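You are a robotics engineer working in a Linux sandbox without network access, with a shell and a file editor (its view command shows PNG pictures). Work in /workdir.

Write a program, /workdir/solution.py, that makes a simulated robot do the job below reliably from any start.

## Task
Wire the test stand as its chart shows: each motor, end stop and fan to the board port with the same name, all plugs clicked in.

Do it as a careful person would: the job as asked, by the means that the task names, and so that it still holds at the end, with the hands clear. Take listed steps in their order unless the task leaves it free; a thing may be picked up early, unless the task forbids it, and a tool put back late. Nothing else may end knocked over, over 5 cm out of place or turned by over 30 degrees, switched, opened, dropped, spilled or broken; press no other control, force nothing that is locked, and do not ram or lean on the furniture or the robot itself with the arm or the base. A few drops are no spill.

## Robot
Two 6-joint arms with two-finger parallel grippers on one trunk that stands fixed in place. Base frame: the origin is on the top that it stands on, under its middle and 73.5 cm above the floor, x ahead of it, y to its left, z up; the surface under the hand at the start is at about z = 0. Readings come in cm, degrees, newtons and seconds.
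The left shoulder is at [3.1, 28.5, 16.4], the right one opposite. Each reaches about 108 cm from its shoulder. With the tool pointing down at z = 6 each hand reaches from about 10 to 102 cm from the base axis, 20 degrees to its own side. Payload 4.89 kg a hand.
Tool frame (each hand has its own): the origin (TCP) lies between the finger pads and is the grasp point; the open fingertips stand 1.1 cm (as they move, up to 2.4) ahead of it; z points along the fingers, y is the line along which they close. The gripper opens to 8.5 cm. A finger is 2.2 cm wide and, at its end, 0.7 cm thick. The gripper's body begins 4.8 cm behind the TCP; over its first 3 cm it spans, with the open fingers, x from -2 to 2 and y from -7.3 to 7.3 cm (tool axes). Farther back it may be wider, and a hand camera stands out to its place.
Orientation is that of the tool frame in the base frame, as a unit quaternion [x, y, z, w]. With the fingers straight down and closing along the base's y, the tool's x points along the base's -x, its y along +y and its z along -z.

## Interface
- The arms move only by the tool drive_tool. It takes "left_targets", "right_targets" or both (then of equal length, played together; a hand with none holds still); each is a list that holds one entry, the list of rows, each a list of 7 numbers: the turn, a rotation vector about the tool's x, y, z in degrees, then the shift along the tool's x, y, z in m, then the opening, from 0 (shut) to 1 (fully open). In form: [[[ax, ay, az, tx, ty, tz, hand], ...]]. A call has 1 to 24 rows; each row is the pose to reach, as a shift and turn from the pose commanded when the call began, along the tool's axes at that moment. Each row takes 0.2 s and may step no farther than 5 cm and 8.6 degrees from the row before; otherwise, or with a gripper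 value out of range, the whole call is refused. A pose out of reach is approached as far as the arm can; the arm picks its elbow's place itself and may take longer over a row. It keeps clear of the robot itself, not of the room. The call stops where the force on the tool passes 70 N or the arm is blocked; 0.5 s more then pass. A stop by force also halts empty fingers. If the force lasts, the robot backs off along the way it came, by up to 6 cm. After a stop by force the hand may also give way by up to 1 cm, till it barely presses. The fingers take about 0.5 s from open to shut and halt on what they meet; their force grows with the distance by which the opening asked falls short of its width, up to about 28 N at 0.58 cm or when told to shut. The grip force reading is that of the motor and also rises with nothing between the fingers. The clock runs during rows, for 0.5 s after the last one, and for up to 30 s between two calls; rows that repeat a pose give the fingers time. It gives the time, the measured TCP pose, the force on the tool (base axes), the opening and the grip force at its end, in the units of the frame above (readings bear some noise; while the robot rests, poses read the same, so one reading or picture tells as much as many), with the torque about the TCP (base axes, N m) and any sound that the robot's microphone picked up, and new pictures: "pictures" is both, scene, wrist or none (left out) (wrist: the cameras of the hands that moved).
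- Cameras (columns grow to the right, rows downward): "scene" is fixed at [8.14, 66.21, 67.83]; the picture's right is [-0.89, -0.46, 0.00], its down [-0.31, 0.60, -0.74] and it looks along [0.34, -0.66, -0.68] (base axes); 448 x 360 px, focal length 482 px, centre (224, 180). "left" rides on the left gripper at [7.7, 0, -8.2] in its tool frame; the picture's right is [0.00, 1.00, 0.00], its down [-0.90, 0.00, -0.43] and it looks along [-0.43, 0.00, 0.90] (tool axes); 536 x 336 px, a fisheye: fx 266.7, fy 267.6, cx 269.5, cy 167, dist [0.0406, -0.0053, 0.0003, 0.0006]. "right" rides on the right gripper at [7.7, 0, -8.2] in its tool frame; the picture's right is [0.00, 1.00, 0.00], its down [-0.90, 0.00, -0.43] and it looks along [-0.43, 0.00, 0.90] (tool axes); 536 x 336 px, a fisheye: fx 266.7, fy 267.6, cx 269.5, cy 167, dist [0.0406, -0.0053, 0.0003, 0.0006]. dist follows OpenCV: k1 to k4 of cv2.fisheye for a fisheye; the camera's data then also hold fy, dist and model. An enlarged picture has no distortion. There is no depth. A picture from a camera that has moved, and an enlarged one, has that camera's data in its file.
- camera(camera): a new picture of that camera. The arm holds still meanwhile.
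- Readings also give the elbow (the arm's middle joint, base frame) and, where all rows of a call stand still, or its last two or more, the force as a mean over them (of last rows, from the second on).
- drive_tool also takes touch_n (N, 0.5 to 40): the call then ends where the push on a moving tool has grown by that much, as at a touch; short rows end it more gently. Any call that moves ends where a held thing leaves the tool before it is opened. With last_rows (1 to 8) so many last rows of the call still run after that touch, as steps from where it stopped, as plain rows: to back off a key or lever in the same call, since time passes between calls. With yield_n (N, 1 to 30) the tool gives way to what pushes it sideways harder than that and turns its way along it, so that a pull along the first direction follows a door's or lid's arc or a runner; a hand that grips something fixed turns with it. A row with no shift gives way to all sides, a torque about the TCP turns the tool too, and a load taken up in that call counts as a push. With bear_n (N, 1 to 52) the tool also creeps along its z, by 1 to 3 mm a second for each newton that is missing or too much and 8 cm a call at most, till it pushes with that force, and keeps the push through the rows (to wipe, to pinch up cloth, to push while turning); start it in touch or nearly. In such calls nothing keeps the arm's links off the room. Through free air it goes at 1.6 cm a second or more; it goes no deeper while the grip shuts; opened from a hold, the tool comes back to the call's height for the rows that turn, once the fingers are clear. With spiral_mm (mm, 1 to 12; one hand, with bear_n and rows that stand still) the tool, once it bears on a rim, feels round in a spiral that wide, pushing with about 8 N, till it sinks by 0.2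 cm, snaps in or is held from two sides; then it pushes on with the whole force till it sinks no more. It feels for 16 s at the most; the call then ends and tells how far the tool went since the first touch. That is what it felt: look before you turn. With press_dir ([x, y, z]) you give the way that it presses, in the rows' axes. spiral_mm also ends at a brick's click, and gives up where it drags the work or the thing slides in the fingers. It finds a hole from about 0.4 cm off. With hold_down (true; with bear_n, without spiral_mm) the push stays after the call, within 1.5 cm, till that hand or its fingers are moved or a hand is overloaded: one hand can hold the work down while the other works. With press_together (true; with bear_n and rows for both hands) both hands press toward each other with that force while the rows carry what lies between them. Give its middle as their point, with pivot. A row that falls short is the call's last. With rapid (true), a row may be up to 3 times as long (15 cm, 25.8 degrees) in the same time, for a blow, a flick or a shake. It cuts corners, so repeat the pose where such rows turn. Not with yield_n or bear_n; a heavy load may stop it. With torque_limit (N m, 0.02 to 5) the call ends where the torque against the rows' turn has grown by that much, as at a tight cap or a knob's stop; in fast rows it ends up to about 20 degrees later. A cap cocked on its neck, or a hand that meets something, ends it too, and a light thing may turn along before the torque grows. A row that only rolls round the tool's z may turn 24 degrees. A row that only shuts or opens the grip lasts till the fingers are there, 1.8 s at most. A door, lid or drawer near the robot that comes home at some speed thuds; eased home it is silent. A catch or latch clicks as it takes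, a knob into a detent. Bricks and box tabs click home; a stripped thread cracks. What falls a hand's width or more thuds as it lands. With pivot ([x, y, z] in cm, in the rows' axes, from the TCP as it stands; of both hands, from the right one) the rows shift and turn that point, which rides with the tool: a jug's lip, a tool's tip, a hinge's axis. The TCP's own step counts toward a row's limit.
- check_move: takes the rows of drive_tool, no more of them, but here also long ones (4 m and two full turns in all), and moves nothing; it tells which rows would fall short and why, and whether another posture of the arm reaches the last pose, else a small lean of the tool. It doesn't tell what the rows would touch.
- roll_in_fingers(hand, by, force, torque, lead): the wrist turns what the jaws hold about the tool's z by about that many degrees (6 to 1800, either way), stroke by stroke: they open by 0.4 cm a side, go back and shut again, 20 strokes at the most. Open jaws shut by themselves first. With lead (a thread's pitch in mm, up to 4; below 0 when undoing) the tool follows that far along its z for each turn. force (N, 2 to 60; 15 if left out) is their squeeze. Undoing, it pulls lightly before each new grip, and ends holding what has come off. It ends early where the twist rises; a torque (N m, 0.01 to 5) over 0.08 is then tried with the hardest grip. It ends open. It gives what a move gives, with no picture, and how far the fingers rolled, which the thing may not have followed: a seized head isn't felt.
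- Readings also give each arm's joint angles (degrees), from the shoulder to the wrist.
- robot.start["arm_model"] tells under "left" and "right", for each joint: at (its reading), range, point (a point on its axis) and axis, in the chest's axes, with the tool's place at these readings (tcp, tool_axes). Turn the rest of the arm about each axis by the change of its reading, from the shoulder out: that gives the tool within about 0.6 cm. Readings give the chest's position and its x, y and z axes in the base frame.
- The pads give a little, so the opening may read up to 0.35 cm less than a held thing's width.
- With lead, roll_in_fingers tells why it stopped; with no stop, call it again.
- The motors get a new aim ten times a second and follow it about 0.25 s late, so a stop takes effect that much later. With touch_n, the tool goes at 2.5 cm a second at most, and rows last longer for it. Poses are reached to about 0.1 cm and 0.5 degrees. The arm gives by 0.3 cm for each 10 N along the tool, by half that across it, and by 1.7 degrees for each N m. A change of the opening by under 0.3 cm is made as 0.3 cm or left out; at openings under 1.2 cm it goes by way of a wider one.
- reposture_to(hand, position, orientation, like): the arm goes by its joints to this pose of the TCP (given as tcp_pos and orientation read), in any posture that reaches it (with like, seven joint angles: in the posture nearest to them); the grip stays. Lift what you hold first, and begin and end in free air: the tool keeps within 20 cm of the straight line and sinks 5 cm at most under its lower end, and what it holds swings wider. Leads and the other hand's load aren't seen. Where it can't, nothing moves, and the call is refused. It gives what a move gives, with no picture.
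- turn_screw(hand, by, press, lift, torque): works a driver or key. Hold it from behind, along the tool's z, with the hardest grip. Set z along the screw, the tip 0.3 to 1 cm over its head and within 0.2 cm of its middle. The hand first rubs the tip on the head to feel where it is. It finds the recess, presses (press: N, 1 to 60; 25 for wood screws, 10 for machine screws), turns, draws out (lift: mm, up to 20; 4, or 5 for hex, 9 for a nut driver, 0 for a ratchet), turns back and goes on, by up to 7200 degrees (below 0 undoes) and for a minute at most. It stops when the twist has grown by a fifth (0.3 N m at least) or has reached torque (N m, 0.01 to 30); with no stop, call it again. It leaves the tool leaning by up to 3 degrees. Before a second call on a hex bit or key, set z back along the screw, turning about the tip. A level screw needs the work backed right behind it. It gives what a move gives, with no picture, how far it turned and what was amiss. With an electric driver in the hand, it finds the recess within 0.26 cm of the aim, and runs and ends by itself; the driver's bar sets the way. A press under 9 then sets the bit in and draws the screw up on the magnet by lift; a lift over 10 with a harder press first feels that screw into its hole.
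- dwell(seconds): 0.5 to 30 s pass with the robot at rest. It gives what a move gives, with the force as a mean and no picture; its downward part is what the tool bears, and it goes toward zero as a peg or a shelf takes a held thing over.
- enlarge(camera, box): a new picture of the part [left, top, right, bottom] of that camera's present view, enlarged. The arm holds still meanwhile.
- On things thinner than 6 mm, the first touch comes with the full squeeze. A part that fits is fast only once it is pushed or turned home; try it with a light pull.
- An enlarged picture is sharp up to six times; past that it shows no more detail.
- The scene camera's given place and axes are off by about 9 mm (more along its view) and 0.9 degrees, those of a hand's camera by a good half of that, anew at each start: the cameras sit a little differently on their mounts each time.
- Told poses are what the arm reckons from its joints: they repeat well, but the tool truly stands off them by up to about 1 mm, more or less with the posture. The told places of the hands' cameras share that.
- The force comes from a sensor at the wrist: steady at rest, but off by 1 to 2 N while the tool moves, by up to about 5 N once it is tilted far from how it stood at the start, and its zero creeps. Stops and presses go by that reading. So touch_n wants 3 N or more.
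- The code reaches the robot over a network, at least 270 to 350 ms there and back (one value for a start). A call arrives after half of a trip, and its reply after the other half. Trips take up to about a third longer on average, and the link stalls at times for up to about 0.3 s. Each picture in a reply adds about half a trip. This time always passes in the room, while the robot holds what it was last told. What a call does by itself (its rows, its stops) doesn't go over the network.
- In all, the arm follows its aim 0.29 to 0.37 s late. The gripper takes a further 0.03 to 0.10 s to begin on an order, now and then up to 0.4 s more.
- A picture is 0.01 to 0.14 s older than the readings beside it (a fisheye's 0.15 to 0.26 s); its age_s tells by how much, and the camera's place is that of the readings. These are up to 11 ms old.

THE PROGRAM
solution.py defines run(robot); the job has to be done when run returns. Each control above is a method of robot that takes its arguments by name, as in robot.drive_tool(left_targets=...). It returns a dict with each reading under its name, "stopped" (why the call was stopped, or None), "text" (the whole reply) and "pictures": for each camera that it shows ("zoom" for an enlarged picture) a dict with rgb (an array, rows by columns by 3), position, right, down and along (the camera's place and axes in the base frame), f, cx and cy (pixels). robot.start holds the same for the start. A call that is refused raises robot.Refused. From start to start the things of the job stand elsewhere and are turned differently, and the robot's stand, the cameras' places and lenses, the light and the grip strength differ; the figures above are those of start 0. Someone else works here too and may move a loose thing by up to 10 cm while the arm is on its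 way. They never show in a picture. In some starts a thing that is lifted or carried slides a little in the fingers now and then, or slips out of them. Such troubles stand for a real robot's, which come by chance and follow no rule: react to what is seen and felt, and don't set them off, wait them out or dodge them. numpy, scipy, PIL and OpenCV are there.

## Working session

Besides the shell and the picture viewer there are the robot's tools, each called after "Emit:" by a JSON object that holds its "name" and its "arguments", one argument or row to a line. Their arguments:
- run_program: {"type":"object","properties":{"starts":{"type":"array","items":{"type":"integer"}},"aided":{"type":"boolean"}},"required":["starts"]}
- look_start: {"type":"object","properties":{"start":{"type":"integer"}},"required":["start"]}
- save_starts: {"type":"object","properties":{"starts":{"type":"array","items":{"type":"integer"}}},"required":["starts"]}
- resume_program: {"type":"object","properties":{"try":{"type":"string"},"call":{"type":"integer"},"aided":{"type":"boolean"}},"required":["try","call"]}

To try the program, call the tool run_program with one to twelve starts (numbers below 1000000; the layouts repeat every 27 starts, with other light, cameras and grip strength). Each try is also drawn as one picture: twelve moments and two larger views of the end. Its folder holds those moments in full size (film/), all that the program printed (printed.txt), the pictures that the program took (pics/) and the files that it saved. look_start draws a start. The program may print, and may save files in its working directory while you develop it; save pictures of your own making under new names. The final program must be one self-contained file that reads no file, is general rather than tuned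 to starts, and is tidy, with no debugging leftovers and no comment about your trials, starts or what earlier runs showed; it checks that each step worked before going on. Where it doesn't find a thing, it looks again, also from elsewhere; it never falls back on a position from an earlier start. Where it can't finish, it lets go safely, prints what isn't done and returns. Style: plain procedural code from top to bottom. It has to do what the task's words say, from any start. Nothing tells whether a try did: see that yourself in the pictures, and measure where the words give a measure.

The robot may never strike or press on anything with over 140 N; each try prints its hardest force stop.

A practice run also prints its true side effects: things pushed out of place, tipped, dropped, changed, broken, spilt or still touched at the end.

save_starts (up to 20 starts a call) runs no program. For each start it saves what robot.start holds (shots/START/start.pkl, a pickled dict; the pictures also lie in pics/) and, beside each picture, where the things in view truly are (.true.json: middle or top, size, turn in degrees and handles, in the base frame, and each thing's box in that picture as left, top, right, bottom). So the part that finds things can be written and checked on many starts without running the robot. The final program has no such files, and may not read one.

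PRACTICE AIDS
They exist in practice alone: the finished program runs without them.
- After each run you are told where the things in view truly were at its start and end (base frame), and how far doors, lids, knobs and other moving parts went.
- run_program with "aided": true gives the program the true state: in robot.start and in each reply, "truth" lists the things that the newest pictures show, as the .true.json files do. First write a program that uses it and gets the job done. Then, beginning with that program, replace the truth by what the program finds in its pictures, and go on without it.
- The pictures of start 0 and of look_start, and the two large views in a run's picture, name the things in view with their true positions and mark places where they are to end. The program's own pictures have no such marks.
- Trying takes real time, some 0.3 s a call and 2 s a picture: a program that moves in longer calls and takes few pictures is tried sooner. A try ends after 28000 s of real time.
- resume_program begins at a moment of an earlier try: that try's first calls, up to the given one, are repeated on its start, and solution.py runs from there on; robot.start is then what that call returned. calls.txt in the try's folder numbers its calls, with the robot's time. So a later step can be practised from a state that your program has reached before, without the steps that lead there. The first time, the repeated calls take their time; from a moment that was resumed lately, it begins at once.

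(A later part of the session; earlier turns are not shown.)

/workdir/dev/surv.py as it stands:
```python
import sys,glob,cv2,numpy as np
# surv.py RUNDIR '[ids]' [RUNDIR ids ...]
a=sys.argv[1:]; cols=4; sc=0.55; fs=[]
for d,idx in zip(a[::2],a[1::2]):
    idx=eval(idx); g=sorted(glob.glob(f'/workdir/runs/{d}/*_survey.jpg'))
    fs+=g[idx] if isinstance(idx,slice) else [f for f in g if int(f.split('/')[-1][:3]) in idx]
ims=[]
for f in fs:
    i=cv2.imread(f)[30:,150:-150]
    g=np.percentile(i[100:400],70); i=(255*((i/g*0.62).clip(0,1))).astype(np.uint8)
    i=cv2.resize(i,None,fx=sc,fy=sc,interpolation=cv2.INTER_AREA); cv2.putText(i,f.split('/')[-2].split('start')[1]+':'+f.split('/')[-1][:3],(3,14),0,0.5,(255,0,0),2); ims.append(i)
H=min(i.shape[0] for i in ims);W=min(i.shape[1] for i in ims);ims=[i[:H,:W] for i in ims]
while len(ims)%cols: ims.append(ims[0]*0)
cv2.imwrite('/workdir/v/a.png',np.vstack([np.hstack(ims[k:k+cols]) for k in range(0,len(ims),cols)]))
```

Emit:
{"name": "run_program", "arguments": {
  "starts": [0,1,5,6,7,9,13,15,16,18,19,20]
}}

```text
start 0: the program ran to its end; ended at 1309 s after 697 calls; force stops 0; side effects: none; picture: runs/020_start0/film.png
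truly, at the start (base frame, cm): red fan lead middle [21.6, 14.7, 0.4]; red lead plug middle [30.6, 10.9, 0.6], turned -123.0 degrees; red lead plug middle [28.2, 8.0, 0.6], turned -124.0 degrees; yellow end stop lead middle [22.9, -19.2, 0.2]; yellow lead plug middle [32.8, -19.9, 0.6], turned -99.0 degrees; yellow lead plug middle [31.2, -23.0, 0.6], turned -101.0 degrees; black motor lead middle [25.6, 2.9, 0.2]; black lead plug middle [35.1, 4.3, 0.6], turned -93.0 degrees; black lead plug middle [34.9, 0.5, 0.6], turned -93.0 degrees; black motor lead middle [17.9, 25.9, 0.2]; black lead plug middle [27.4, 27.6, 0.6], turned -91.0 degrees; black lead plug middle [27.3, 23.8, 0.6], turned -91.0 degrees; black motor lead middle [29.6, -13.3, 0.4]; black lead plug middle [38.6, -11.1, 0.6], turned -84.0 degrees; black lead plug middle [39.0, -14.9, 0.6], turned -84.0 degrees; black motor lead middle [23.1, -27.8, 0.2]
truly, at the end (base frame, cm): red fan lead middle [37.3, 20.6, 2.4]; red lead plug middle [42.6, 28.4, 3.0], turned -89.0 degrees; red lead plug middle [42.5, 9.2, 3.1], turned 90.0 degrees; yellow end stop lead middle [34.3, -18.9, 1.6]; yellow lead plug middle [42.6, -10.1, 3.0], turned -88.0 degrees; yellow lead plug middle [42.6, -27.8, 3.0], turned -91.0 degrees; black motor lead middle [34.0, 7.0, 1.5]; black lead plug middle [42.6, 14.4, 3.0], turned -89.0 degrees; black lead plug middle [42.6, -0.4, 3.0], turned -90.0 degrees; black motor lead middle [34.1, 11.0, 1.6]; black lead plug middle [42.6, 19.2, 3.0], turned -89.0 degrees; black lead plug middle [42.5, 2.8, 3.0], turned -91.0 degrees; black motor lead middle [33.9, -10.7, 1.5]; black lead plug middle [42.6, -3.7, 3.0], turned -88.0 degrees; black lead plug middle [42.5, -18.4,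 3.0], turned -91.0 degrees; black motor lead middle [34.1, -15.0, 1.7]

start 1: the program ran to its end; ended at 1329 s after 700 calls; force stops 0; side effects: none; picture: runs/020_start1/film.png
truly, at the start (base frame, cm): red fan lead middle [20.9, 10.3, 0.4]; red lead plug middle [30.3, 12.7, 0.6], turned -85.0 degrees; red lead plug middle [30.4, 8.9, 0.6], turned -86.0 degrees; yellow end stop lead middle [20.0, -26.3, 0.3]; yellow lead plug middle [28.1, -21.8, 0.6], turned -75.0 degrees; yellow lead plug middle [29.8, -25.2, 0.6], turned -75.0 degrees; black motor lead middle [25.0, 4.8, 0.3]; black lead plug middle [34.3, 3.4, 0.6], turned -109.0 degrees; black lead plug middle [33.4, -0.1, 0.6], turned -109.0 degrees; black motor lead middle [28.1, 30.2, 0.2]; black lead plug middle [37.4, 32.8, 0.6], turned -86.0 degrees; black lead plug middle [37.7, 29.0, 0.6], turned -86.0 degrees; black motor lead middle [28.0, -3.2, 0.2]; black lead plug middle [37.5, -4.4, 0.6], turned -108.0 degrees; black lead plug middle [36.3, -8.0, 0.6], turned -108.0 degrees; black motor lead middle [13.0, -24.5, 0.2]
truly, at the end (base frame, cm): red fan lead middle [34.5, 18.8, 1.8]; red lead plug middle [42.6, 28.4, 3.0], turned -90.0 degrees; red lead plug middle [42.5, 9.2, 3.0], turned -90.0 degrees; yellow end stop lead middle [34.3, -18.8, 1.5]; yellow lead plug middle [42.6, -10.0, 3.0], turned -90.0 degrees; yellow lead plug middle [42.6, -27.8, 3.0], turned -91.0 degrees; black motor lead middle [33.9, 7.0, 1.4]; black lead plug middle [42.6, 14.4, 3.0], turned -88.0 degrees; black lead plug middle [42.6, -0.4, 3.0], turned -92.0 degrees; black motor lead middle [34.1, 11.0, 1.7]; black lead plug middle [42.6, 19.2, 3.0], turned -89.0 degrees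; black lead plug middle [42.6, 2.8, 3.0], turned -91.0 degrees; black motor lead middle [34.0, -11.1, 1.5]; black lead plug middle [42.6, -3.6, 3.0], turned -89.0 degrees; black lead plug middle [42.6, -18.4, 3.0], turned -91.0 degrees; black motor lead middle [34.1, -15.1, 1.6]

start 5: the program ran to its end; ended at 1445 s after 760 calls; force stops 0; side effects: none; picture: runs/020_start5/film.png
truly, at the start (base frame, cm): red fan lead middle [20.3, 12.7, 0.2]; red lead plug middle [29.6, 10.5, 0.6], turned -115.0 degrees; red lead plug middle [28.0, 7.1, 0.6], turned -115.0 degrees; yellow end stop lead middle [27.3, -23.7, 0.2]; yellow lead plug middle [36.0, -20.3, 0.6], turned -73.0 degrees; yellow lead plug middle [37.1, -23.9, 0.6], turned -73.0 degrees; black motor lead middle [28.6, 0.3, 0.2]; black lead plug middle [37.8, 3.0, 0.6], turned -85.0 degrees; black lead plug middle [38.1, -0.7, 0.6], turned -85.0 degrees; black motor lead middle [25.3, 28.1, 0.2]; black lead plug middle [34.6, 30.5, 0.6], turned -86.0 degrees; black lead plug middle [34.8, 26.7, 0.6], turned -86.0 degrees; black motor lead middle [26.1, -13.5, 0.3]; black lead plug middle [34.8, -9.2, 0.6], turned -76.0 degrees; black lead plug middle [35.6, -13.0, 0.6], turned -76.0 degrees; black motor lead middle [20.6, -29.5, 0.2]
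truly, at the end (base frame, cm): red fan lead middle [34.6, 19.0, 1.7]; red lead plug middle [42.6, 28.4, 3.0], turned -90.0 degrees; red lead plug middle [42.6, 9.2, 3.0], turned -90.0 degrees; yellow end stop lead middle [34.4, -18.4, 1.6]; yellow lead plug middle [42.6, -10.0, 3.0], turned -89.0 degrees; yellow lead plug middle [42.5, -27.8, 3.0], turned -91.0 degrees; black motor lead middle [34.0, 7.0, 1.5]; black lead plug middle [42.6, 14.4, 3.0], turned -89.0 degrees; black lead plug middle [42.6, -0.4, 3.0], turned -90.0 degrees; black motor lead middle [34.1, 10.9, 1.6]; black lead plug middle [42.6, 19.2, 3.0], turned -89.0 degrees; black lead plug middle [42.6, 2.8, 3.0], turned -91.0 degrees; black motor lead middle [33.9, -11.0, 1.5]; black lead plug middle [42.6, -3.6, 3.0], turned -89.0 degrees; black lead plug middle [42.5, -18.4, 3.0], turned -92.0 degrees; black motor lead middle [34.2, -15.0, 1.6]

start 6: the program ran to its end; ended at 2788 s after 1441 calls; force stops 0; side effects: none; picture: runs/020_start6/film.png
truly, at the start (base frame, cm): red fan lead middle [30.0, 14.1, 0.2]; red lead plug middle [39.5, 15.4, 0.6], turned -94.0 degrees; red lead plug middle [39.3, 11.6, 0.6], turned -93.0 degrees; yellow end stop lead middle [25.1, -17.6, 0.4]; yellow lead plug middle [33.9, -21.9, 0.6], turned -128.0 degrees; yellow lead plug middle [31.2, -24.8, 0.6], turned -123.0 degrees; black motor lead middle [24.8, -0.5, 0.4]; black lead plug middle [33.6, 4.2, 0.6], turned -70.0 degrees; black lead plug middle [33.9, 0.6, 0.6], turned -72.0 degrees; black motor lead middle [21.1, 26.4, 0.2]; black lead plug middle [30.7, 25.5, 0.6], turned -106.0 degrees; black lead plug middle [29.6, 21.9, 0.6], turned -106.0 degrees; black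 motor lead middle [25.7, -5.9, 0.3]; black lead plug middle [35.0, -4.9, 0.6], turned -96.0 degrees; black lead plug middle [35.1, -8.7, 0.6], turned -96.0 degrees; black motor lead middle [25.7, -32.3, 0.2]
truly, at the end (base frame, cm): red fan lead middle [34.6, 19.2, 1.8]; red lead plug middle [42.6, 28.4, 3.0], turned -90.0 degrees; red lead plug middle [42.5, 9.2, 3.0], turned -91.0 degrees; yellow end stop lead middle [35.5, -17.6, 1.5]; yellow lead plug middle [42.4, -10.0, 2.9], turned -90.0 degrees; yellow lead plug middle [42.6, -27.8, 3.0], turned -91.0 degrees; black motor lead middle [33.0, 3.4, 1.0]; black lead plug middle [42.6, 14.3, 3.0], turned -86.0 degrees; black lead plug middle [36.8, -10.3, 0.9], turned -143.0 degrees; black motor lead middle [34.1, 11.0, 1.6]; black lead plug middle [42.6, 19.2, 3.0], turned -89.0 degrees; black lead plug middle [42.6, 2.8, 3.0], turned -91.0 degrees; black motor lead middle [34.5, -9.8, 1.5]; black lead plug middle [42.5, -0.5, 3.1], turned -85.0 degrees; black lead plug middle [42.6, -18.4, 3.0], turned -91.0 degrees; black motor lead middle [34.3, -14.7, 1.4]

start 7: the program ran to its end; ended at 1366 s after 736 calls; force stops 0; side effects: none; picture: runs/020_start7/film.png
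truly, at the start (base frame, cm): red fan lead middle [24.5, 12.8, 0.2]; red lead plug middle [32.8, 17.4, 0.6], turned -72.0 degrees; red lead plug middle [34.2, 13.9, 0.6], turned -72.0 degrees; yellow end stop lead middle [21.9, -16.0, 0.2]; yellow lead plug middle [31.5, -15.0, 0.6], turned -96.0 degrees; yellow lead plug middle [31.1, -18.8, 0.6], turned -96.0 degrees; black motor lead middle [17.8, 9.7, 0.4]; black lead plug middle [27.5, 9.6, 0.6], turned -101.0 degrees; black lead plug middle [26.5, 5.9, 0.6], turned -101.0 degrees; black motor lead middle [20.8, 31.0, 0.2]; black lead plug middle [28.9, 36.2, 0.6], turned -69.0 degrees; black lead plug middle [30.3, 32.7, 0.6], turned -69.0 degrees; black motor lead middle [19.5, -4.5, 0.2]; black lead plug middle [26.8, 1.8, 0.6], turned -61.0 degrees; black lead plug middle [28.7, -1.5, 0.6], turned -61.0 degrees; black motor lead middle [17.3, -24.8, 0.2]
truly, at the end (base frame, cm): red fan lead middle [29.5, 23.8, 1.8]; red lead plug middle [37.5, 33.4, 3.0], turned -90.0 degrees; red lead plug middle [37.5, 14.2, 3.0], turned -90.0 degrees; yellow end stop lead middle [29.3, -14.0, 1.6]; yellow lead plug middle [37.6, -5.1, 3.0], turned -87.0 degrees; yellow lead plug middle [37.6, -22.8, 3.0], turned -90.0 degrees; black motor lead middle [28.9, 11.6, 1.7]; black lead plug middle [37.6, 19.3, 3.0], turned -86.0 degrees; black lead plug middle [37.6, 4.6, 3.0], turned -90.0 degrees; black motor lead middle [29.1, 15.9, 1.7]; black lead plug middle [37.6, 24.2, 3.0], turned -89.0 degrees; black lead plug middle [37.6, 7.8, 3.0], turned -90.0 degrees; black motor lead middle [28.9, -6.3, 1.4]; black lead plug middle [37.5, 1.3, 3.0], turned -87.0 degrees; black lead plug middle [37.6, -13.4, 3.0],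 turned -90.0 degrees; black motor lead middle [29.1, -10.0, 1.7]

start 9: the program ran to its end; ended at 1516 s after 802 calls; force stops 0; side effects: none; picture: runs/020_start9/film.png
truly, at the start (base frame, cm): red fan lead middle [27.9, 11.9, 0.2]; red lead plug middle [36.4, 16.4, 0.6], turned -74.0 degrees; red lead plug middle [37.5, 12.7, 0.6], turned -74.0 degrees; yellow end stop lead middle [29.3, -25.2, 0.2]; yellow lead plug middle [37.5, -20.2, 0.6], turned -70.0 degrees; yellow lead plug middle [38.8, -23.8, 0.6], turned -70.0 degrees; black motor lead middle [23.4, 4.6, 0.2]; black lead plug middle [31.9, 9.6, 0.6], turned -70.0 degrees; black lead plug middle [32.7, 5.9, 0.6], turned -70.0 degrees; black motor lead middle [17.8, 27.7, 0.2]; black lead plug middle [26.8, 31.1, 0.6], turned -81.0 degrees; black lead plug middle [27.4, 27.3, 0.6], turned -81.0 degrees; black motor lead middle [20.4, -2.3, 0.2]; black lead plug middle [29.3, -0.2, 0.6], turned -86.0 degrees; black lead plug middle [30.2, -3.4, 0.6], turned -91.0 degrees; black motor lead middle [20.3, -26.9, 0.3]
truly, at the end (base frame, cm): red fan lead middle [34.5, 23.8, 1.7]; red lead plug middle [42.6, 33.4, 3.0], turned -90.0 degrees; red lead plug middle [42.6, 14.2, 3.0], turned -90.0 degrees; yellow end stop lead middle [34.4, -13.8, 1.6]; yellow lead plug middle [42.6, -5.0, 3.0], turned -89.0 degrees; yellow lead plug middle [42.6, -22.8, 3.0], turned -90.0 degrees; black motor lead middle [33.9, 12.0, 1.5]; black lead plug middle [42.6, 19.4, 3.0], turned -89.0 degrees; black lead plug middle [42.6, 4.6, 3.0], turned -91.0 degrees; black motor lead middle [34.1, 15.9, 1.6]; black lead plug middle [42.6, 24.2, 3.0], turned -90.0 degrees; black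 lead plug middle [42.6, 7.8, 3.0], turned -91.0 degrees; black motor lead middle [33.9, -5.9, 1.4]; black lead plug middle [42.6, 1.4, 3.0], turned -89.0 degrees; black lead plug middle [42.5, -13.3, 3.0], turned -94.0 degrees; black motor lead middle [34.1, -10.1, 1.6]

start 13: the program ran to its end; ended at 1571 s after 840 calls; force stops 0; side effects: none; picture: runs/020_start13/film.png
truly, at the start (base frame, cm): red fan lead middle [21.2, 7.0, 0.3]; red lead plug middle [30.8, 7.8, 0.6], turned -96.0 degrees; red lead plug middle [30.3, 4.0, 0.6], turned -95.0 degrees; yellow end stop lead middle [22.7, -24.3, 0.2]; yellow lead plug middle [32.2, -22.6, 0.6], turned -91.0 degrees; yellow lead plug middle [32.1, -26.4, 0.6], turned -91.0 degrees; black motor lead middle [27.1, 2.1, 0.4]; black lead plug middle [36.7, 0.0, 0.6], turned -123.0 degrees; black lead plug middle [34.6, -3.2, 0.6], turned -123.0 degrees; black motor lead middle [29.7, 23.7, 0.2]; black lead plug middle [39.1, 25.7, 0.6], turned -90.0 degrees; black lead plug middle [39.1, 21.9, 0.6], turned -90.0 degrees; black motor lead middle [29.7, -10.7, 0.2]; black lead plug middle [38.8, -8.1, 0.6], turned -84.0 degrees; black lead plug middle [39.2, -11.9, 0.6], turned -84.0 degrees; black motor lead middle [24.4, -37.5, 0.2]
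truly, at the end (base frame, cm): red fan lead middle [34.6, 13.9, 1.7]; red lead plug middle [42.6, 23.4, 3.0], turned -90.0 degrees; red lead plug middle [42.6, 4.2, 3.0], turned -91.0 degrees; yellow end stop lead middle [34.3, -23.7, 1.6]; yellow lead plug middle [42.6, -15.0, 3.0], turned -89.0 degrees; yellow lead plug middle [42.6, -32.7, 3.0], turned -93.0 degrees; black motor lead middle [34.0, 1.4, 1.4]; black lead plug middle [42.6, 9.4, 3.0], turned -89.0 degrees; black lead plug middle [42.6, -5.4, 3.0], turned -91.0 degrees; black motor lead middle [34.1, 6.0, 1.6]; black lead plug middle [42.6, 14.2, 3.0], turned -89.0 degrees; black lead plug middle [42.6, -2.1, 3.0], turned -92.0 degrees; black motor lead middle [33.9, -16.1, 1.5]; black lead plug middle [42.6, -8.6, 3.0], turned -89.0 degrees; black lead plug middle [42.6, -23.4, 3.0], turned -91.0 degrees; black motor lead middle [34.1, -20.0, 1.6]

start 15: the program ran to its end; ended at 1581 s after 809 calls; force stops 0; side effects: none; picture: runs/020_start15/film.png
truly, at the start (base frame, cm): red fan lead middle [19.8, 10.7, 0.2]; red lead plug middle [29.5, 10.5, 0.6], turned -100.0 degrees; red lead plug middle [28.6, 7.3, 0.6], turned -102.0 degrees; yellow end stop lead middle [29.6, -27.0, 0.4]; yellow lead plug middle [38.0, -22.2, 0.6], turned -72.0 degrees; yellow lead plug middle [38.9, -25.6, 0.6], turned -69.0 degrees; black motor lead middle [29.4, 5.3, 0.2]; black lead plug middle [39.0, 7.8, 0.6], turned -108.0 degrees; black lead plug middle [37.8, 4.2, 0.6], turned -108.0 degrees; black motor lead middle [24.9, 26.3, 0.2]; black lead plug middle [34.4, 27.1, 0.6], turned -96.0 degrees; black lead plug middle [34.0, 23.3, 0.6], turned -96.0 degrees; black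 motor lead middle [29.5, -5.5, 0.2]; black lead plug middle [38.8, -8.0, 0.6], turned -116.0 degrees; black lead plug middle [37.1, -11.4, 0.6], turned -116.0 degrees; black motor lead middle [25.3, -32.5, 0.3]
truly, at the end (base frame, cm): red fan lead middle [34.5, 18.9, 1.8]; red lead plug middle [42.6, 28.4, 3.0], turned -90.0 degrees; red lead plug middle [42.6, 9.2, 3.0], turned -91.0 degrees; yellow end stop lead middle [34.4, -18.8, 1.5]; yellow lead plug middle [42.6, -10.0, 3.0], turned -89.0 degrees; yellow lead plug middle [42.7, -27.8, 3.0], turned -90.0 degrees; black motor lead middle [34.3, 5.9, 1.5]; black lead plug middle [42.6, 14.4, 3.0], turned -89.0 degrees; black lead plug middle [42.6, -0.4, 3.0], turned -91.0 degrees; black motor lead middle [34.1, 10.9, 1.7]; black lead plug middle [42.6, 19.2, 3.0], turned -88.0 degrees; black lead plug middle [42.6, 2.9, 3.0], turned -91.0 degrees; black motor lead middle [33.9, -10.9, 1.5]; black lead plug middle [42.6, -3.6, 3.0], turned -89.0 degrees; black lead plug middle [42.6, -18.3, 3.0], turned -93.0 degrees; black motor lead middle [34.1, -15.2, 1.7]

start 16: the program ran to its end; ended at 1727 s after 875 calls; force stops 0; side effects: none; picture: runs/020_start16/film.png
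truly, at the start (base frame, cm): red fan lead middle [29.1, 6.2, 0.4]; red lead plug middle [36.8, 11.8, 0.6], turned -71.0 degrees; red lead plug middle [38.7, 8.0, 0.6], turned -65.0 degrees; yellow end stop lead middle [18.9, -24.3, 0.2]; yellow lead plug middle [26.7, -18.8, 0.6], turned -66.0 degrees; yellow lead plug middle [28.3, -22.3, 0.6], turned -66.0 degrees; black motor lead middle [27.0, 4.6, 0.3]; black lead plug middle [36.5, 4.1, 0.6], turned -107.0 degrees; black lead plug middle [35.6, 0.2, 0.6], turned -103.0 degrees; black motor lead middle [19.3, 23.3, 0.2]; black lead plug middle [27.8, 27.6, 0.6], turned -75.0 degrees; black lead plug middle [28.9, 23.9, 0.6], turned -75.0 degrees; black motor lead middle [21.5, -6.3, 0.2]; black lead plug middle [31.1, -5.7, 0.6], turned -97.0 degrees; black lead plug middle [30.6, -9.4, 0.6], turned -97.0 degrees; black motor lead middle [24.4, -32.6, 0.2]
truly, at the end (base frame, cm): red fan lead middle [34.7, 18.5, 1.7]; red lead plug middle [42.6, 28.4, 3.0], turned -90.0 degrees; red lead plug middle [42.6, 9.2, 3.0], turned -90.0 degrees; yellow end stop lead middle [34.7, -19.6, 1.5]; yellow lead plug middle [42.6, -10.0, 3.0], turned -89.0 degrees; yellow lead plug middle [42.6, -27.8, 3.0], turned -90.0 degrees; black motor lead middle [33.9, 7.0, 1.4]; black lead plug middle [42.6, 14.4, 3.0], turned -89.0 degrees; black lead plug middle [42.6, -0.4, 3.0], turned -91.0 degrees; black motor lead middle [34.1, 10.9, 1.6]; black lead plug middle [42.6, 19.2, 3.0], turned -89.0 degrees; black lead plug middle [42.6, 2.8, 3.0], turned -91.0 degrees; black motor lead middle [34.0, -11.1, 1.4]; black lead plug middle [42.6, -3.6, 3.0], turned -89.0 degrees; black lead plug middle [42.6, -18.4, 3.0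], turned -91.0 degrees; black motor lead middle [35.5, -15.5, 2.5]

start 18: the program ran to its end; ended at 1502 s after 792 calls; force stops 0; side effects: none; picture: runs/020_start18/film.png
truly, at the start (base frame, cm): red fan lead middle [26.7, 9.5, 0.2]; red lead plug middle [36.1, 11.8, 0.6], turned -88.0 degrees; red lead plug middle [36.2, 8.0, 0.6], turned -88.0 degrees; yellow end stop lead middle [30.0, -26.9, 0.2]; yellow lead plug middle [39.5, -25.1, 0.6], turned -91.0 degrees; yellow lead plug middle [39.4, -28.9, 0.6], turned -91.0 degrees; black motor lead middle [21.3, 1.0, 0.2]; black lead plug middle [29.9, 5.1, 0.6], turned -76.0 degrees; black lead plug middle [30.9, 1.4, 0.6], turned -76.0 degrees; black motor lead middle [29.8, 26.8, 0.2]; black lead plug middle [36.8, 33.6, 0.6], turned -56.0 degrees; black lead plug middle [38.6, 30.2, 0.6], turned -57.0 degrees; black motor lead middle [29.8, -2.6, 0.2]; black lead plug middle [38.6, 1.3, 0.6], turned -77.0 degrees; black lead plug middle [39.4, -2.4, 0.6], turned -77.0 degrees; black motor lead middle [18.2, -30.2, 0.3]
truly, at the end (base frame, cm): red fan lead middle [34.6, 18.8, 1.8]; red lead plug middle [42.6, 28.4, 3.0], turned -90.0 degrees; red lead plug middle [42.6, 9.2, 3.0], turned -90.0 degrees; yellow end stop lead middle [34.4, -18.8, 1.6]; yellow lead plug middle [42.6, -10.0, 3.0], turned -90.0 degrees; yellow lead plug middle [42.6, -27.8, 3.0], turned -91.0 degrees; black motor lead middle [33.9, 7.1, 1.5]; black lead plug middle [42.6, 14.4, 3.0], turned -90.0 degrees; black lead plug middle [42.6, -0.4, 3.0], turned -91.0 degrees; black motor lead middle [34.1, 10.9, 1.6]; black lead plug middle [42.6, 19.2, 3.0], turned -89.0 degrees; black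 lead plug middle [42.6, 2.8, 3.0], turned -91.0 degrees; black motor lead middle [33.9, -11.0, 1.5]; black lead plug middle [42.6, -3.6, 3.0], turned -90.0 degrees; black lead plug middle [42.6, -18.4, 3.0], turned -91.0 degrees; black motor lead middle [34.1, -15.0, 1.6]

start 19: the program ran to its end; ended at 1240 s after 640 calls; force stops 0; side effects: none; picture: runs/020_start19/film.png
truly, at the start (base frame, cm): red fan lead middle [20.8, 6.3, 0.2]; red lead plug middle [30.4, 5.9, 0.6], turned -103.0 degrees; red lead plug middle [29.5, 2.2, 0.6], turned -103.0 degrees; yellow end stop lead middle [20.4, -28.2, 0.2]; yellow lead plug middle [29.5, -25.1, 0.6], turned -83.0 degrees; yellow lead plug middle [30.0, -28.9, 0.6], turned -83.0 degrees; black motor lead middle [29.2, -3.1, 0.2]; black lead plug middle [38.7, -1.5, 0.6], turned -92.0 degrees; black lead plug middle [38.6, -5.3, 0.6], turned -92.0 degrees; black motor lead middle [26.9, 28.8, 0.2]; black lead plug middle [36.1, 26.0, 0.6], turned -118.0 degrees; black lead plug middle [34.3, 22.7, 0.6], turned -118.0 degrees; black motor lead middle [29.7, -13.2, 0.2]; black lead plug middle [38.6, -9.5, 0.6], turned -79.0 degrees; black lead plug middle [39.3, -13.2, 0.6], turned -79.0 degrees; black motor lead middle [30.4, -40.7, 0.2]
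truly, at the end (base frame, cm): red fan lead middle [34.5, 13.8, 1.8]; red lead plug middle [42.5, 23.4, 3.0], turned -89.0 degrees; red lead plug middle [42.6, 4.2, 3.0], turned -90.0 degrees; yellow end stop lead middle [34.3, -23.6, 1.5]; yellow lead plug middle [42.6, -15.0, 3.0], turned -90.0 degrees; yellow lead plug middle [42.6, -32.7, 3.0], turned -94.0 degrees; black motor lead middle [33.9, 1.9, 1.4]; black lead plug middle [42.5, 9.4, 3.0], turned -88.0 degrees; black lead plug middle [42.6, -5.4, 3.0], turned -90.0 degrees; black motor lead middle [34.1, 6.0, 1.6]; black lead plug middle [42.6, 14.2, 3.0], turned -89.0 degrees; black lead plug middle [42.5, -2.2, 3.0], turned -91.0 degrees; black motor lead middle [34.0, -16.1, 1.4]; black lead plug middle [42.6, -8.6, 3.0], turned -89.0 degrees; black lead plug middle [42.6, -23.4, 3.0], turned -90.0 degrees; black motor lead middle [34.1, -20.0, 1.6]

start 20: the program ran to its end; ended at 1388 s after 694 calls; force stops 0; side effects: none; picture: runs/020_start20/film.png
truly, at the start (base frame, cm): red fan lead middle [27.2, 7.6, 0.2]; red lead plug middle [36.0, 10.6, 0.6], turned -86.0 degrees; red lead plug middle [37.1, 6.9, 0.6], turned -86.0 degrees; yellow end stop lead middle [27.7, -21.2, 0.2]; yellow lead plug middle [37.2, -22.6, 0.6], turned -110.0 degrees; yellow lead plug middle [35.9, -26.2, 0.6], turned -110.0 degrees; black motor lead middle [29.1, 1.6, 0.2]; black lead plug middle [38.5, 3.4, 0.6], turned -91.0 degrees; black lead plug middle [38.5, -0.4, 0.6], turned -91.0 degrees; black motor lead middle [19.3, 25.8, 0.2]; black lead plug middle [28.9, 26.9, 0.6], turned -95.0 degrees; black lead plug middle [28.6, 23.2, 0.6], turned -95.0 degrees; black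 motor lead middle [21.3, -10.7, 0.4]; black lead plug middle [29.5, -5.7, 0.6], turned -70.0 degrees; black lead plug middle [30.8, -9.4, 0.7], turned -70.0 degrees; black motor lead middle [23.9, -34.3, 0.2]
truly, at the end (base frame, cm): red fan lead middle [34.5, 18.8, 1.8]; red lead plug middle [42.6, 28.4, 3.0], turned -89.0 degrees; red lead plug middle [42.6, 9.2, 3.0], turned -90.0 degrees; yellow end stop lead middle [34.3, -18.8, 1.6]; yellow lead plug middle [42.6, -10.0, 3.0], turned -89.0 degrees; yellow lead plug middle [42.6, -27.8, 3.0], turned -91.0 degrees; black motor lead middle [33.8, 7.0, 1.5]; black lead plug middle [42.5, 14.4, 3.0], turned -88.0 degrees; black lead plug middle [42.5, -0.4, 3.0], turned -91.0 degrees; black motor lead middle [34.1, 10.9, 1.7]; black lead plug middle [42.6, 19.2, 3.0], turned -89.0 degrees; black lead plug middle [42.6, 2.8, 3.0], turned -90.0 degrees; black motor lead middle [34.0, -11.0, 1.5]; black lead plug middle [42.6, -3.6, 3.0], turned -90.0 degrees; black lead plug middle [42.6, -18.4, 3.0], turned -90.0 degrees; black motor lead middle [34.1, -15.0, 1.6]
```

```bash
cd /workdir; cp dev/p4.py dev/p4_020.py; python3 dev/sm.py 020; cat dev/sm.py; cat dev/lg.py
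```

```text
0 surveys 25 CARRY:3 DRAG:6 All leads are wired and clicke
1 surveys 25 CARRY:5 DRAG:4 All leads are wired and clicke
5 surveys 28 CARRY:5 DRAG:7 All leads are wired and clicke
6 surveys 72 CARRY:9 DRAG:35 FAILED:34 Not wired: Z
7 surveys 27 CARRY:6 DRAG:5 FAILED:2 All leads are wired and clicke
9 surveys 30 CARRY:5 DRAG:7 FAILED:2 blocked:1 gone:2 All leads are wired and clicke
13 surveys 33 CARRY:6 DRAG:11 All leads are wired and clicke
15 surveys 33 CARRY:3 DRAG:14 FAILED:1 All leads are wired and clicke
16 surveys 37 CARRY:6 DRAG:10 FAILED:5 gone:5 All leads are wired and clicke
18 surveys 29 CARRY:7 DRAG:6 All leads are wired and clicke
19 surveys 22 CARRY:2 DRAG:4 All leads are wired and clicke
20 surveys 25 CARRY:3 DRAG:5 FAILED:1 All leads are wired and clicke
import sys,glob,re
for d in sorted(glob.glob(f'/workdir/runs/{sys.argv[1]}_start*'),key=lambda d:int(d.split('start')[1])):
    t=open(d+'/log.txt').read()
    print(d.split('start')[1],'surveys',len(re.findall(r'^#',t,re.M)),*[f'{k}:{t.count(k)}' for k in ('CARRY','DRAG','FAILED','blocked','stuck','ROLL','pop','thud','gone','Traceback') if k in t],t.strip().split('\n')[-1][:30])
import sys,re
d=sys.argv[1]; lo=int(sys.argv[2]) if len(sys.argv)>2 else 0; hi=int(sys.argv[3]) if len(sys.argv)>3 else 9999
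full=len(sys.argv)>4
t=open(f'/workdir/runs/{d}/log.txt').read()
for blk in re.split(r'\n(?=#|calibrate|Not wired|All leads|Traceback)',t):
    m=re.match(r'#(\d+)',blk)
    if not m:
        if lo==0 and not (blk.startswith('calib') and float(blk.split('\n')[0].split()[-1])>0.85): print(blk[:1500].strip())
        continue
    n=int(m.group(1))
    if not lo<=n<=hi: continue
    out=[f'#{n}']
    ls=blk.split('\n'); bad=full or 'FAILED' in blk or 'blocked' in blk or 'stuck' in blk
    if full: out=[ls[0]]
    for l in ls[1:]:
        l=l.strip()
        if l.startswith('plan'):
            if full or 'None' in l: out.append(l)
        elif l.startswith('job'):
            if bad or 'DRAG' in blk: out.append('j'+l[4:])
        elif l.startswith('PLUG'): out.append('P'+l[5]+l[l.index(' ',5):])
        elif l.startswith('DRAG'): out.append('D'+l[4:])
        elif l.startswith('stop'):
            k='touch' if 'force on the tool changed' in l else 'short' if 'None' in l else l[5:60]
            v=re.findall(r'\[([^\]]*)\]',l)
            if bad or k!='touch': out.append(k+'@'+','.join(f'{float(x):.1f}' for x in v[-2].split()))
        elif l.startswith('pinch'):
            if bad or min(abs(float(l.split()[1])-w) for w in (1.41,2.81,0.28))>0.045: out.append('w'+l.split()[1])
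        elif l.startswith('held'):
            if bad or abs(float(l.split()[3][1:]))>6: out.append('h'+l[5:])
        elif l.startswith('port'):
            if bad: out.append(l)
        elif l.startswith('push'):
            p=l.split('[')[0].split()[1:]
            out.append(p[-2].replace('!snap','!') if 'snap' in l and not full else ' '.join(p))
        elif l=='FAILED': out.append('XX')
        else: out.append(l)
    print(' '.join(out))
```

```bash
cd /workdir; python3 dev/lg.py 020_start6 | head -150
```

```text
#1 CARRY y [-10 18 10] [-24 12 -12]
#3 CARRY b [-10 5 16] [-13 8 24]
#5 CARRY b [-9 -4 -15] [-13 -2 12]
#7 CARRY b [-14 8 30] [-12 10 24]
#9 CARRY b [-13 -2 -16] [-10 -4 0]
#11 CARRY b [-13 26 -17] [-8 31 0]
#13 CARRY b [-10 -4 -11] [-13 -4 0]
#15 j1.6 2.0:[-12 9 32]>1.6 D [-14 7 32] [-17 2 32] w0.22
#16 Pb [-16 8 30] 16.4 0.73:13!
#19 Pb [-12 -1 -66] 1.6 0.88:8!
#22 D [-7 20 14] [-30 23 14]
#23 CARRY y [-23 11 -12] [-13 26 24]
#25 D [-11 21 16] [-20 11 16]
#26 j8.0 2.0:[-13 26 24]>8.0 D [-18 23 28] [-21 19 28]
#27 Py [-16 22 26] 8.0 0.82:12!
#30 Py [-14 25 82] 25.8 0.69:14!
#33 j4.8 2.0:[-8 30 0]>4.8 D [-13 30 5] [-17 27 5]
#34 Pb [-12 27 0] 4.8 0.88:9!
#37 Pb [-12 23 62] 21.2 0.79:16!
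#40 Pr [-26 25 20] 30.4 0.77:10!
#43 j11.2 2.0:[-17 10 -63]>11.2 D [-18 17 -90] [-20 23 -90]
#44 Pr [-18 16 -60] 11.2 0.86:10!
#47 Pb [-12 -7 -70] -16.4 0.80:17!
#50 j-1.6 6.0:[-14 7 124]>-1.6 D [-12 -3 39] [-12 -9 39] w0.33 touch@-12.3,-5.0,4.4 XX
#51 j-1.6 6.0:[-13 6 127]>-1.6 D [-14 -5 51] [-14 -11 51] w0.3 touch@-13.7,-6.4,4.4 XX
#52 j-1.6 6.0:[-13 6 126]>-1.6 D [-10 1 -60] [-12 -6 -130] w0.22
#53 j-1.6 4.0:[-16 8 116]>-1.6 D [-15 5 -66] [-18 1 -136] w0.3 touch@-16.8,2.3,4.5 XX
#54 j-1.6 4.0:[-16 9 92]>-1.6 D [-15 1 -76] [-15 -6 -111] w0.3 touch@-15.4,-3.8,4.5 XX
#55 j-1.6 6.0:[-15 9 81]>-1.6 D [-16 0 -80] [-16 -6 -80] w0.22 touch@-15.6,-3.2,7.4 XX
#56 j-1.6 6.0:[-15 9 80]>-1.6 D [-16 3 78] [-17 -3 43] w0.3 touch@-16.2,1.8,7.3 XX
#57 j-1.6 6.0:[-15 9 73]>-1.6 D [-16 5 78] [-19 1 78] w0.3 touch@-16.1,5.0,7.4 XX
#58 j-1.6 6.0:[-15 9 69]>-1.6 D [-16 2 -86] [-18 -4 -86] w0.33 touch@-16.7,0.1,7.3 XX
#59 j-1.6 6.0:[-15 8 73]>-1.6 D [-16 -1 -75] [-16 -7 -75] w0.3 touch@-15.6,-4.2,7.5 XX
#60 Py [-10 -20 -36] -8.0 0.95:12!
#63 Py [-12 -23 -48] -25.8 0.82:9!
#66 CARRY b [-9 -29 6] [-20 -20 0]
#68 j-4.8 2.0:[-20 -20 -2]>-4.8 D [-25 -22 2] [-29 -25 2]
#69 Pb [-22 -20 -4] -4.8 0.90:15!
#72 Pb [-17 -23 -92] -21.2 0.83:13!
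#75 j-11.2 3.2:[-6 -12 50]>-11.2 D [-14 -22 -131] [-35 -25 -131] w0.22
#76 Pr [-18 -21 25] -30.4 0.80:15!
#79 Pr [-22 -16 105] -11.2 0.72:13!
#82 j-1.6 6.0:[-13 8 60]>-1.6 D [-15 5 73] [-20 -3 73] w0.3 touch@-15.3,4.0,4.4 XX
#83 j-1.6 6.0:[-13 9 60]>-1.6 D [-15 3 79] [-20 -6 79] w0.3 touch@-15.9,1.9,4.4 XX
#84 j-1.6 6.0:[-13 9 55]>-1.6 D [-16 1 90] [-20 -9 90] w0.22 touch@-16.1,-0.2,4.4 XX
#85 j-1.6 6.0:[-13 9 55]>-1.6 D [-16 -1 -70] [-13 -4 -70]
#86 j-1.6 6.0:[-9 10 51]>-1.6 D [-13 -1 -73] [-16 -10 -73] w0.18 touch@-13.0,-2.5,4.4 XX
#87 j-1.6 2.0:[-8 -12 -70]>-1.6 Pb [-8 -12 -70] -1.6 touch@-8.4,-10.6,3.6 w0.0 XX
#89 j-1.6 6.0:[-9 10 47]>-1.6 D [-13 1 -86] [-18 -8 -86] w0.22 touch@-13.7,-0.1,7.4 XX
#90 j-1.6 2.6:[-8 -11 -60]>-1.6 Pb [-8 -11 -60] -1.6 touch@-8.1,-10.1,3.5 w0.0 XX
#92 j-1.6 3.2:[-7 -11 -57]>-1.6 Pb [-7 -11 -57] -1.6 touch@-7.7,-10.2,3.6 w0.0 XX
#94 j-1.6 3.8:[-7 -11 -58]>-1.6 Pb [-7 -11 -58] -1.6 touch@-7.5,-10.0,3.5 w0.0 XX
#96 j-1.6 2.0:[-7 -11 -56]>-1.6 D [-13 -5 40] [-16 -8 40] w0.33 touch@-13.1,-5.5,4.4 XX
#97 j-1.6 14.0:[-2 2 23]>-1.6 D [-7 0 34] [-11 -5 34] w0.18 touch@-6.6,-0.0,4.3 XX
#98 j-1.6 14.0:[-2 2 21]>-1.6 D [-8 -1 43] [-14 -6 43] w0.18 touch@-8.2,-1.5,4.3 XX
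#99 j-1.6 6.0:[-13 7 73]>-1.6 D [-14 4 82] [-17 -2 82] w0.3 touch@-14.1,3.1,4.4 XX
#100 j-1.6 2.0:[-7 -10 -62]>-1.6 Pb [-7 -10 -62] -1.6 touch@-7.7,-9.6,3.5 w0.0 XX
#102 j-1.6 2.6:[-7 -11 -57]>-1.6 Pb [-7 -11 -57] -1.6 touch@-7.5,-9.7,3.4 w1.41 touch@-7.7,-7.4,7.3 XX
#104 j-1.6 6.0:[-15 7 82]>-1.6 D [-13 -5 40] [-14 -8 40] touch@-12.6,-5.3,2.4 w0.3 touch@-12.9,-5.8,7.4 XX
#105 j-1.6 14.0:[-2 2 21]>-1.6 D [-11 -4 35] [-17 -10 35] touch@-10.9,-4.1,2.8 w0.0 XX
#106 j-1.6 3.2:[-7 -9 -55]>-1.6 Pb [-7 -9 -55] -1.6 touch@-7.2,-8.4,3.5 w0.0 XX
#108 j-1.6 3.2:[-7 -9 -48]>-1.6 Pb [-7 -9 -48] -1.6 touch@-7.1,-8.3,3.2 w1.41 touch@-7.2,-7.2,7.2 touch@-7.2,-7.2,4.6 XX
#110 j-1.6 3.2:[-7 -8 -50]>-1.6 D [-13 -6 38] [-16 -10 38] touch@-13.1,-5.7,2.4 w0.3 touch@-13.4,-6.3,4.4 XX
#111 j-1.6 14.0:[-2 2 21]>-1.6 D [-7 0 39] [-13 -5 39] w0.18 touch@-6.7,-0.0,3.6 XX
#112 j-1.6 14.0:[-2 2 18]>-1.6 D [-8 -1 46] [-12 -6 46] w0.18 touch@-8.0,-1.5,4.3 XX
#113 j-1.6 14.0:[-2 3 16]>-1.6 D [-11 -4 36] [-17 -10 36] touch@-10.8,-3.9,2.9 w0.48  stopped in row 2 (left hand): the held thing left the @-11.2,-4.3,4.3 touch@-10.8,-4.0,2.9 XX
#114 j-1.6 3.2:[-7 -8 -54]>-1.6 Pb [-7 -8 -54] -1.6 touch@-7.3,-7.5,3.5 w0.63 XX
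#116
#117
#118
#119
#120 j-1.6 14.0:[-3 -23 -27]>-1.6 D [-6 -22 -33] [-23 -26 -33] w0.0 XX
Not wired: Z
```

```bash
cd /workdir; python3 dev/surv.py 020_start6 '[1,3,5,7,9,11,13,15,16,19,22,47,50,51,87,120]'
```

```text
(no output)
```

View /workdir/v/a.png

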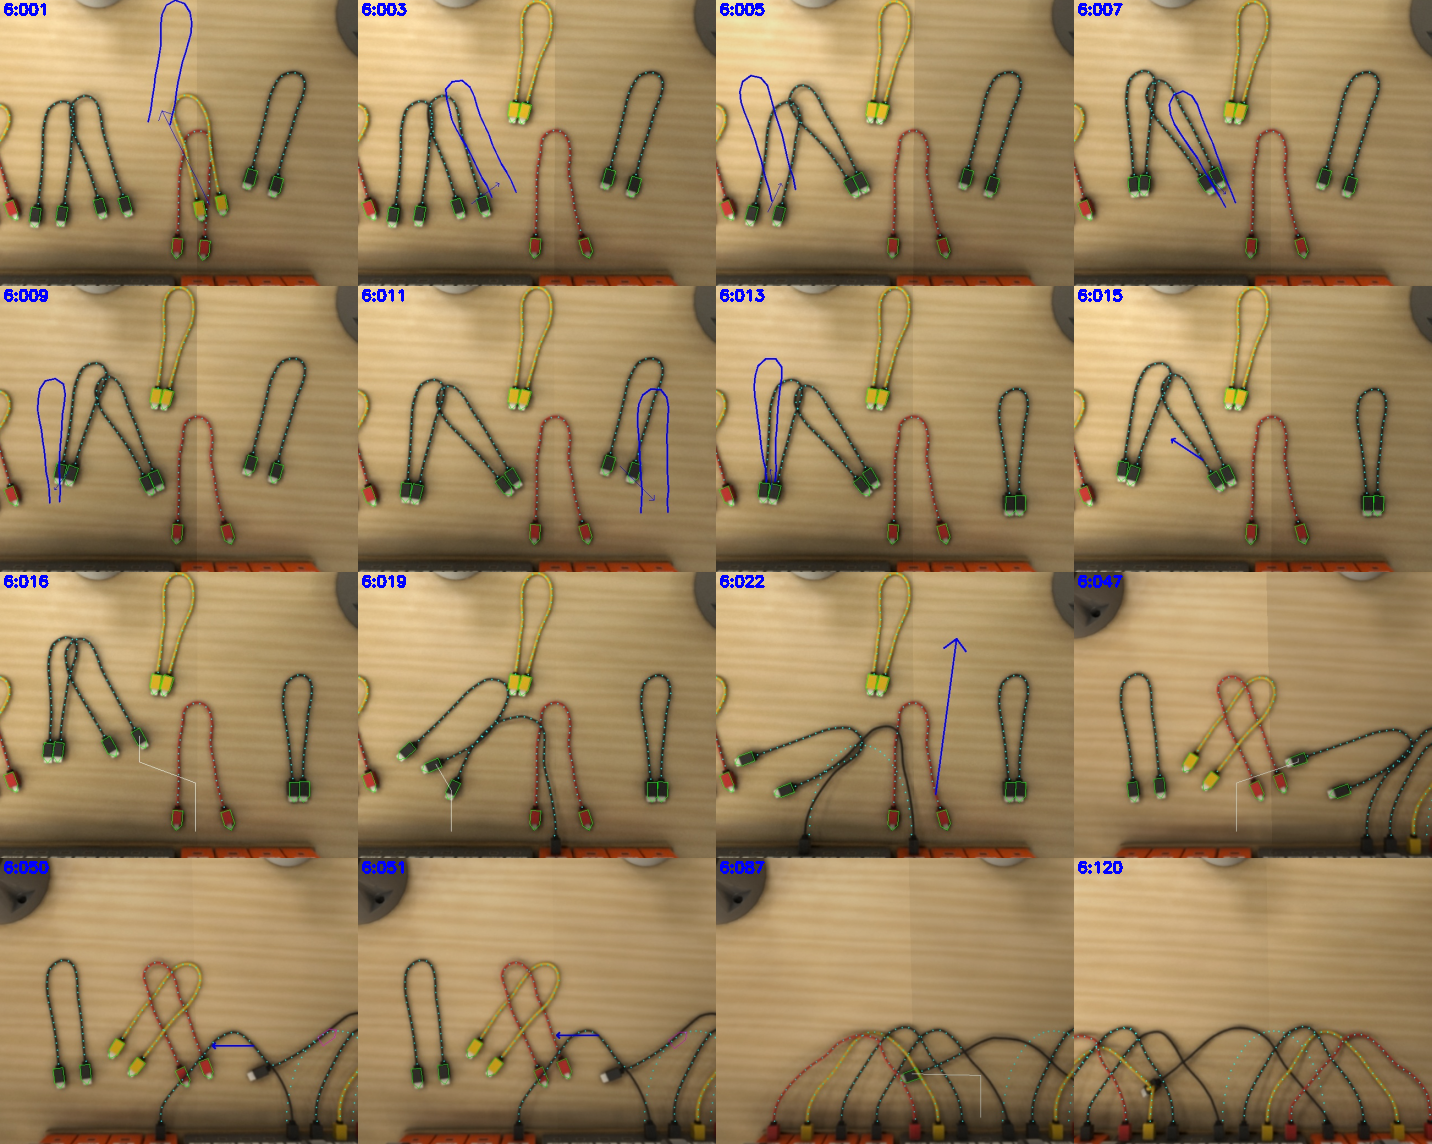

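```bash
cd /workdir; ls runs | grep ^019; for s in 1 6 13; do grep -v calib runs/019_start$s/log.txt | cut -c1-220; done; python3 dev/surv.py 019_start6 'slice(0,3)' 019_start13 'slice(0,3)' 019_start1 'slice(0,2)'
```

```text
019_start1
019_start12
019_start13
019_start6
#1 t=32 b [-6 -2 -20] [-7 -6 -20] | b [-9 6 -22] [-10 2 -22] | b [-6 35 5] [-6 31 5] | r [-13 15 4] [-13 11 4] | y [-8 20 16] [-7 16 18]
   woven ['black', 'red']
   peel black [-10.26   2.06 -21.5 ] 16.5
   pinch 1.41 z2.72
   stop: stopped in row 9 (right hand): the force on the tool changed by as much as was asked; the  [-6.32 -1.01  3.92] [-0.6 -0.3  2.1] 1.41
#5 t=92 b [-6 -2 -22] [-7 -6 -20] | b [-6 35 5] [-6 31 5] | r [-13 15 7] [-14 8 -5] | y [-8 20 16] [-7 16 16]
   woven []
   peel black [-6.14 34.91  5.  ] 32.5
   pinch 1.41 z2.66
#9 t=152 b [-11 29 -48] [-5 41 -8] | b [-6 -2 -22] [-7 -6 -20] | r [-13 15 6] [-14 8 -5] | y [-8 20 16] [-7 16 16]
#1 t=32 b [-9 -6 -8] [-9 -3 -10] | b [-10 6 16] [-10 3 16] | b [-14 24 -16] [-13 28 -15] | r [-4 18 -7] [-4 14 -4] | y [-9 17 10] [-10 20 10]
   woven ['black']
   peel black [-10.11   6.31  16.5 ] 18.1
   pinch 1.41 z2.68
#5 t=93 b [-7 0 -18] [-9 -6 -28] | b [-14 24 -16] [-13 28 -16] | b [-15 -2 -53] [-5 10 -13]? | r [-4 14 -4] [-4 18 -6] | y [-9 17 12] [-10 20 10]
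   woven ['black']
   peel black [ -5.24   9.77 -13.  ] 26.8
   pinch 1.41 z2.70
   stop: stopped in row 9 (right hand): the force on the tool changed by as much as was asked; the  [-6.31 16.25  3.89] [ 1.3 -0.1  1.2] 1.41
#9 t=153 b [-7 0 -18] [-9 -6 -27] | b [-13 28 -16] [-14 24 -16] | b [-13 5 -48] [-5 17 -14]? | r [-4 18 -12] [-4 14 -5] | y [-9 17 13] [-10 20 10]
#1 t=32 b [-4 -5 4] [-5 -1 4] | b [-9 4 -35] [-7 7 -35] | b [-4 29 0] [-4 33 2] | r [-13 15 -6] [-13 11 0] | y [-6 15 6] [-7 18 4]
   woven []
   peel yellow [-7.2  18.48  3.5 ] 13.600000000000001
   pinch 1.41 z2.61
#5 t=91 b [-4 -5 5] [-5 -1 4] | b [-4 29 0] [-4 33 2] | b [-7 7 -35] [-9 4 -35] | r [-12 14 -14] [-13 11 0] | y [-5 24 -18] [-14 13 -48]
   woven []
Traceback (most recent call last):
  File "solution.py", line 1480, in run
    end = max([e for e in ends if any(e['lead'] is l for l in pool) and not hemmed_in(e)], key=lambda e: e['free'])
ValueError: max() iterable argument is empty
```

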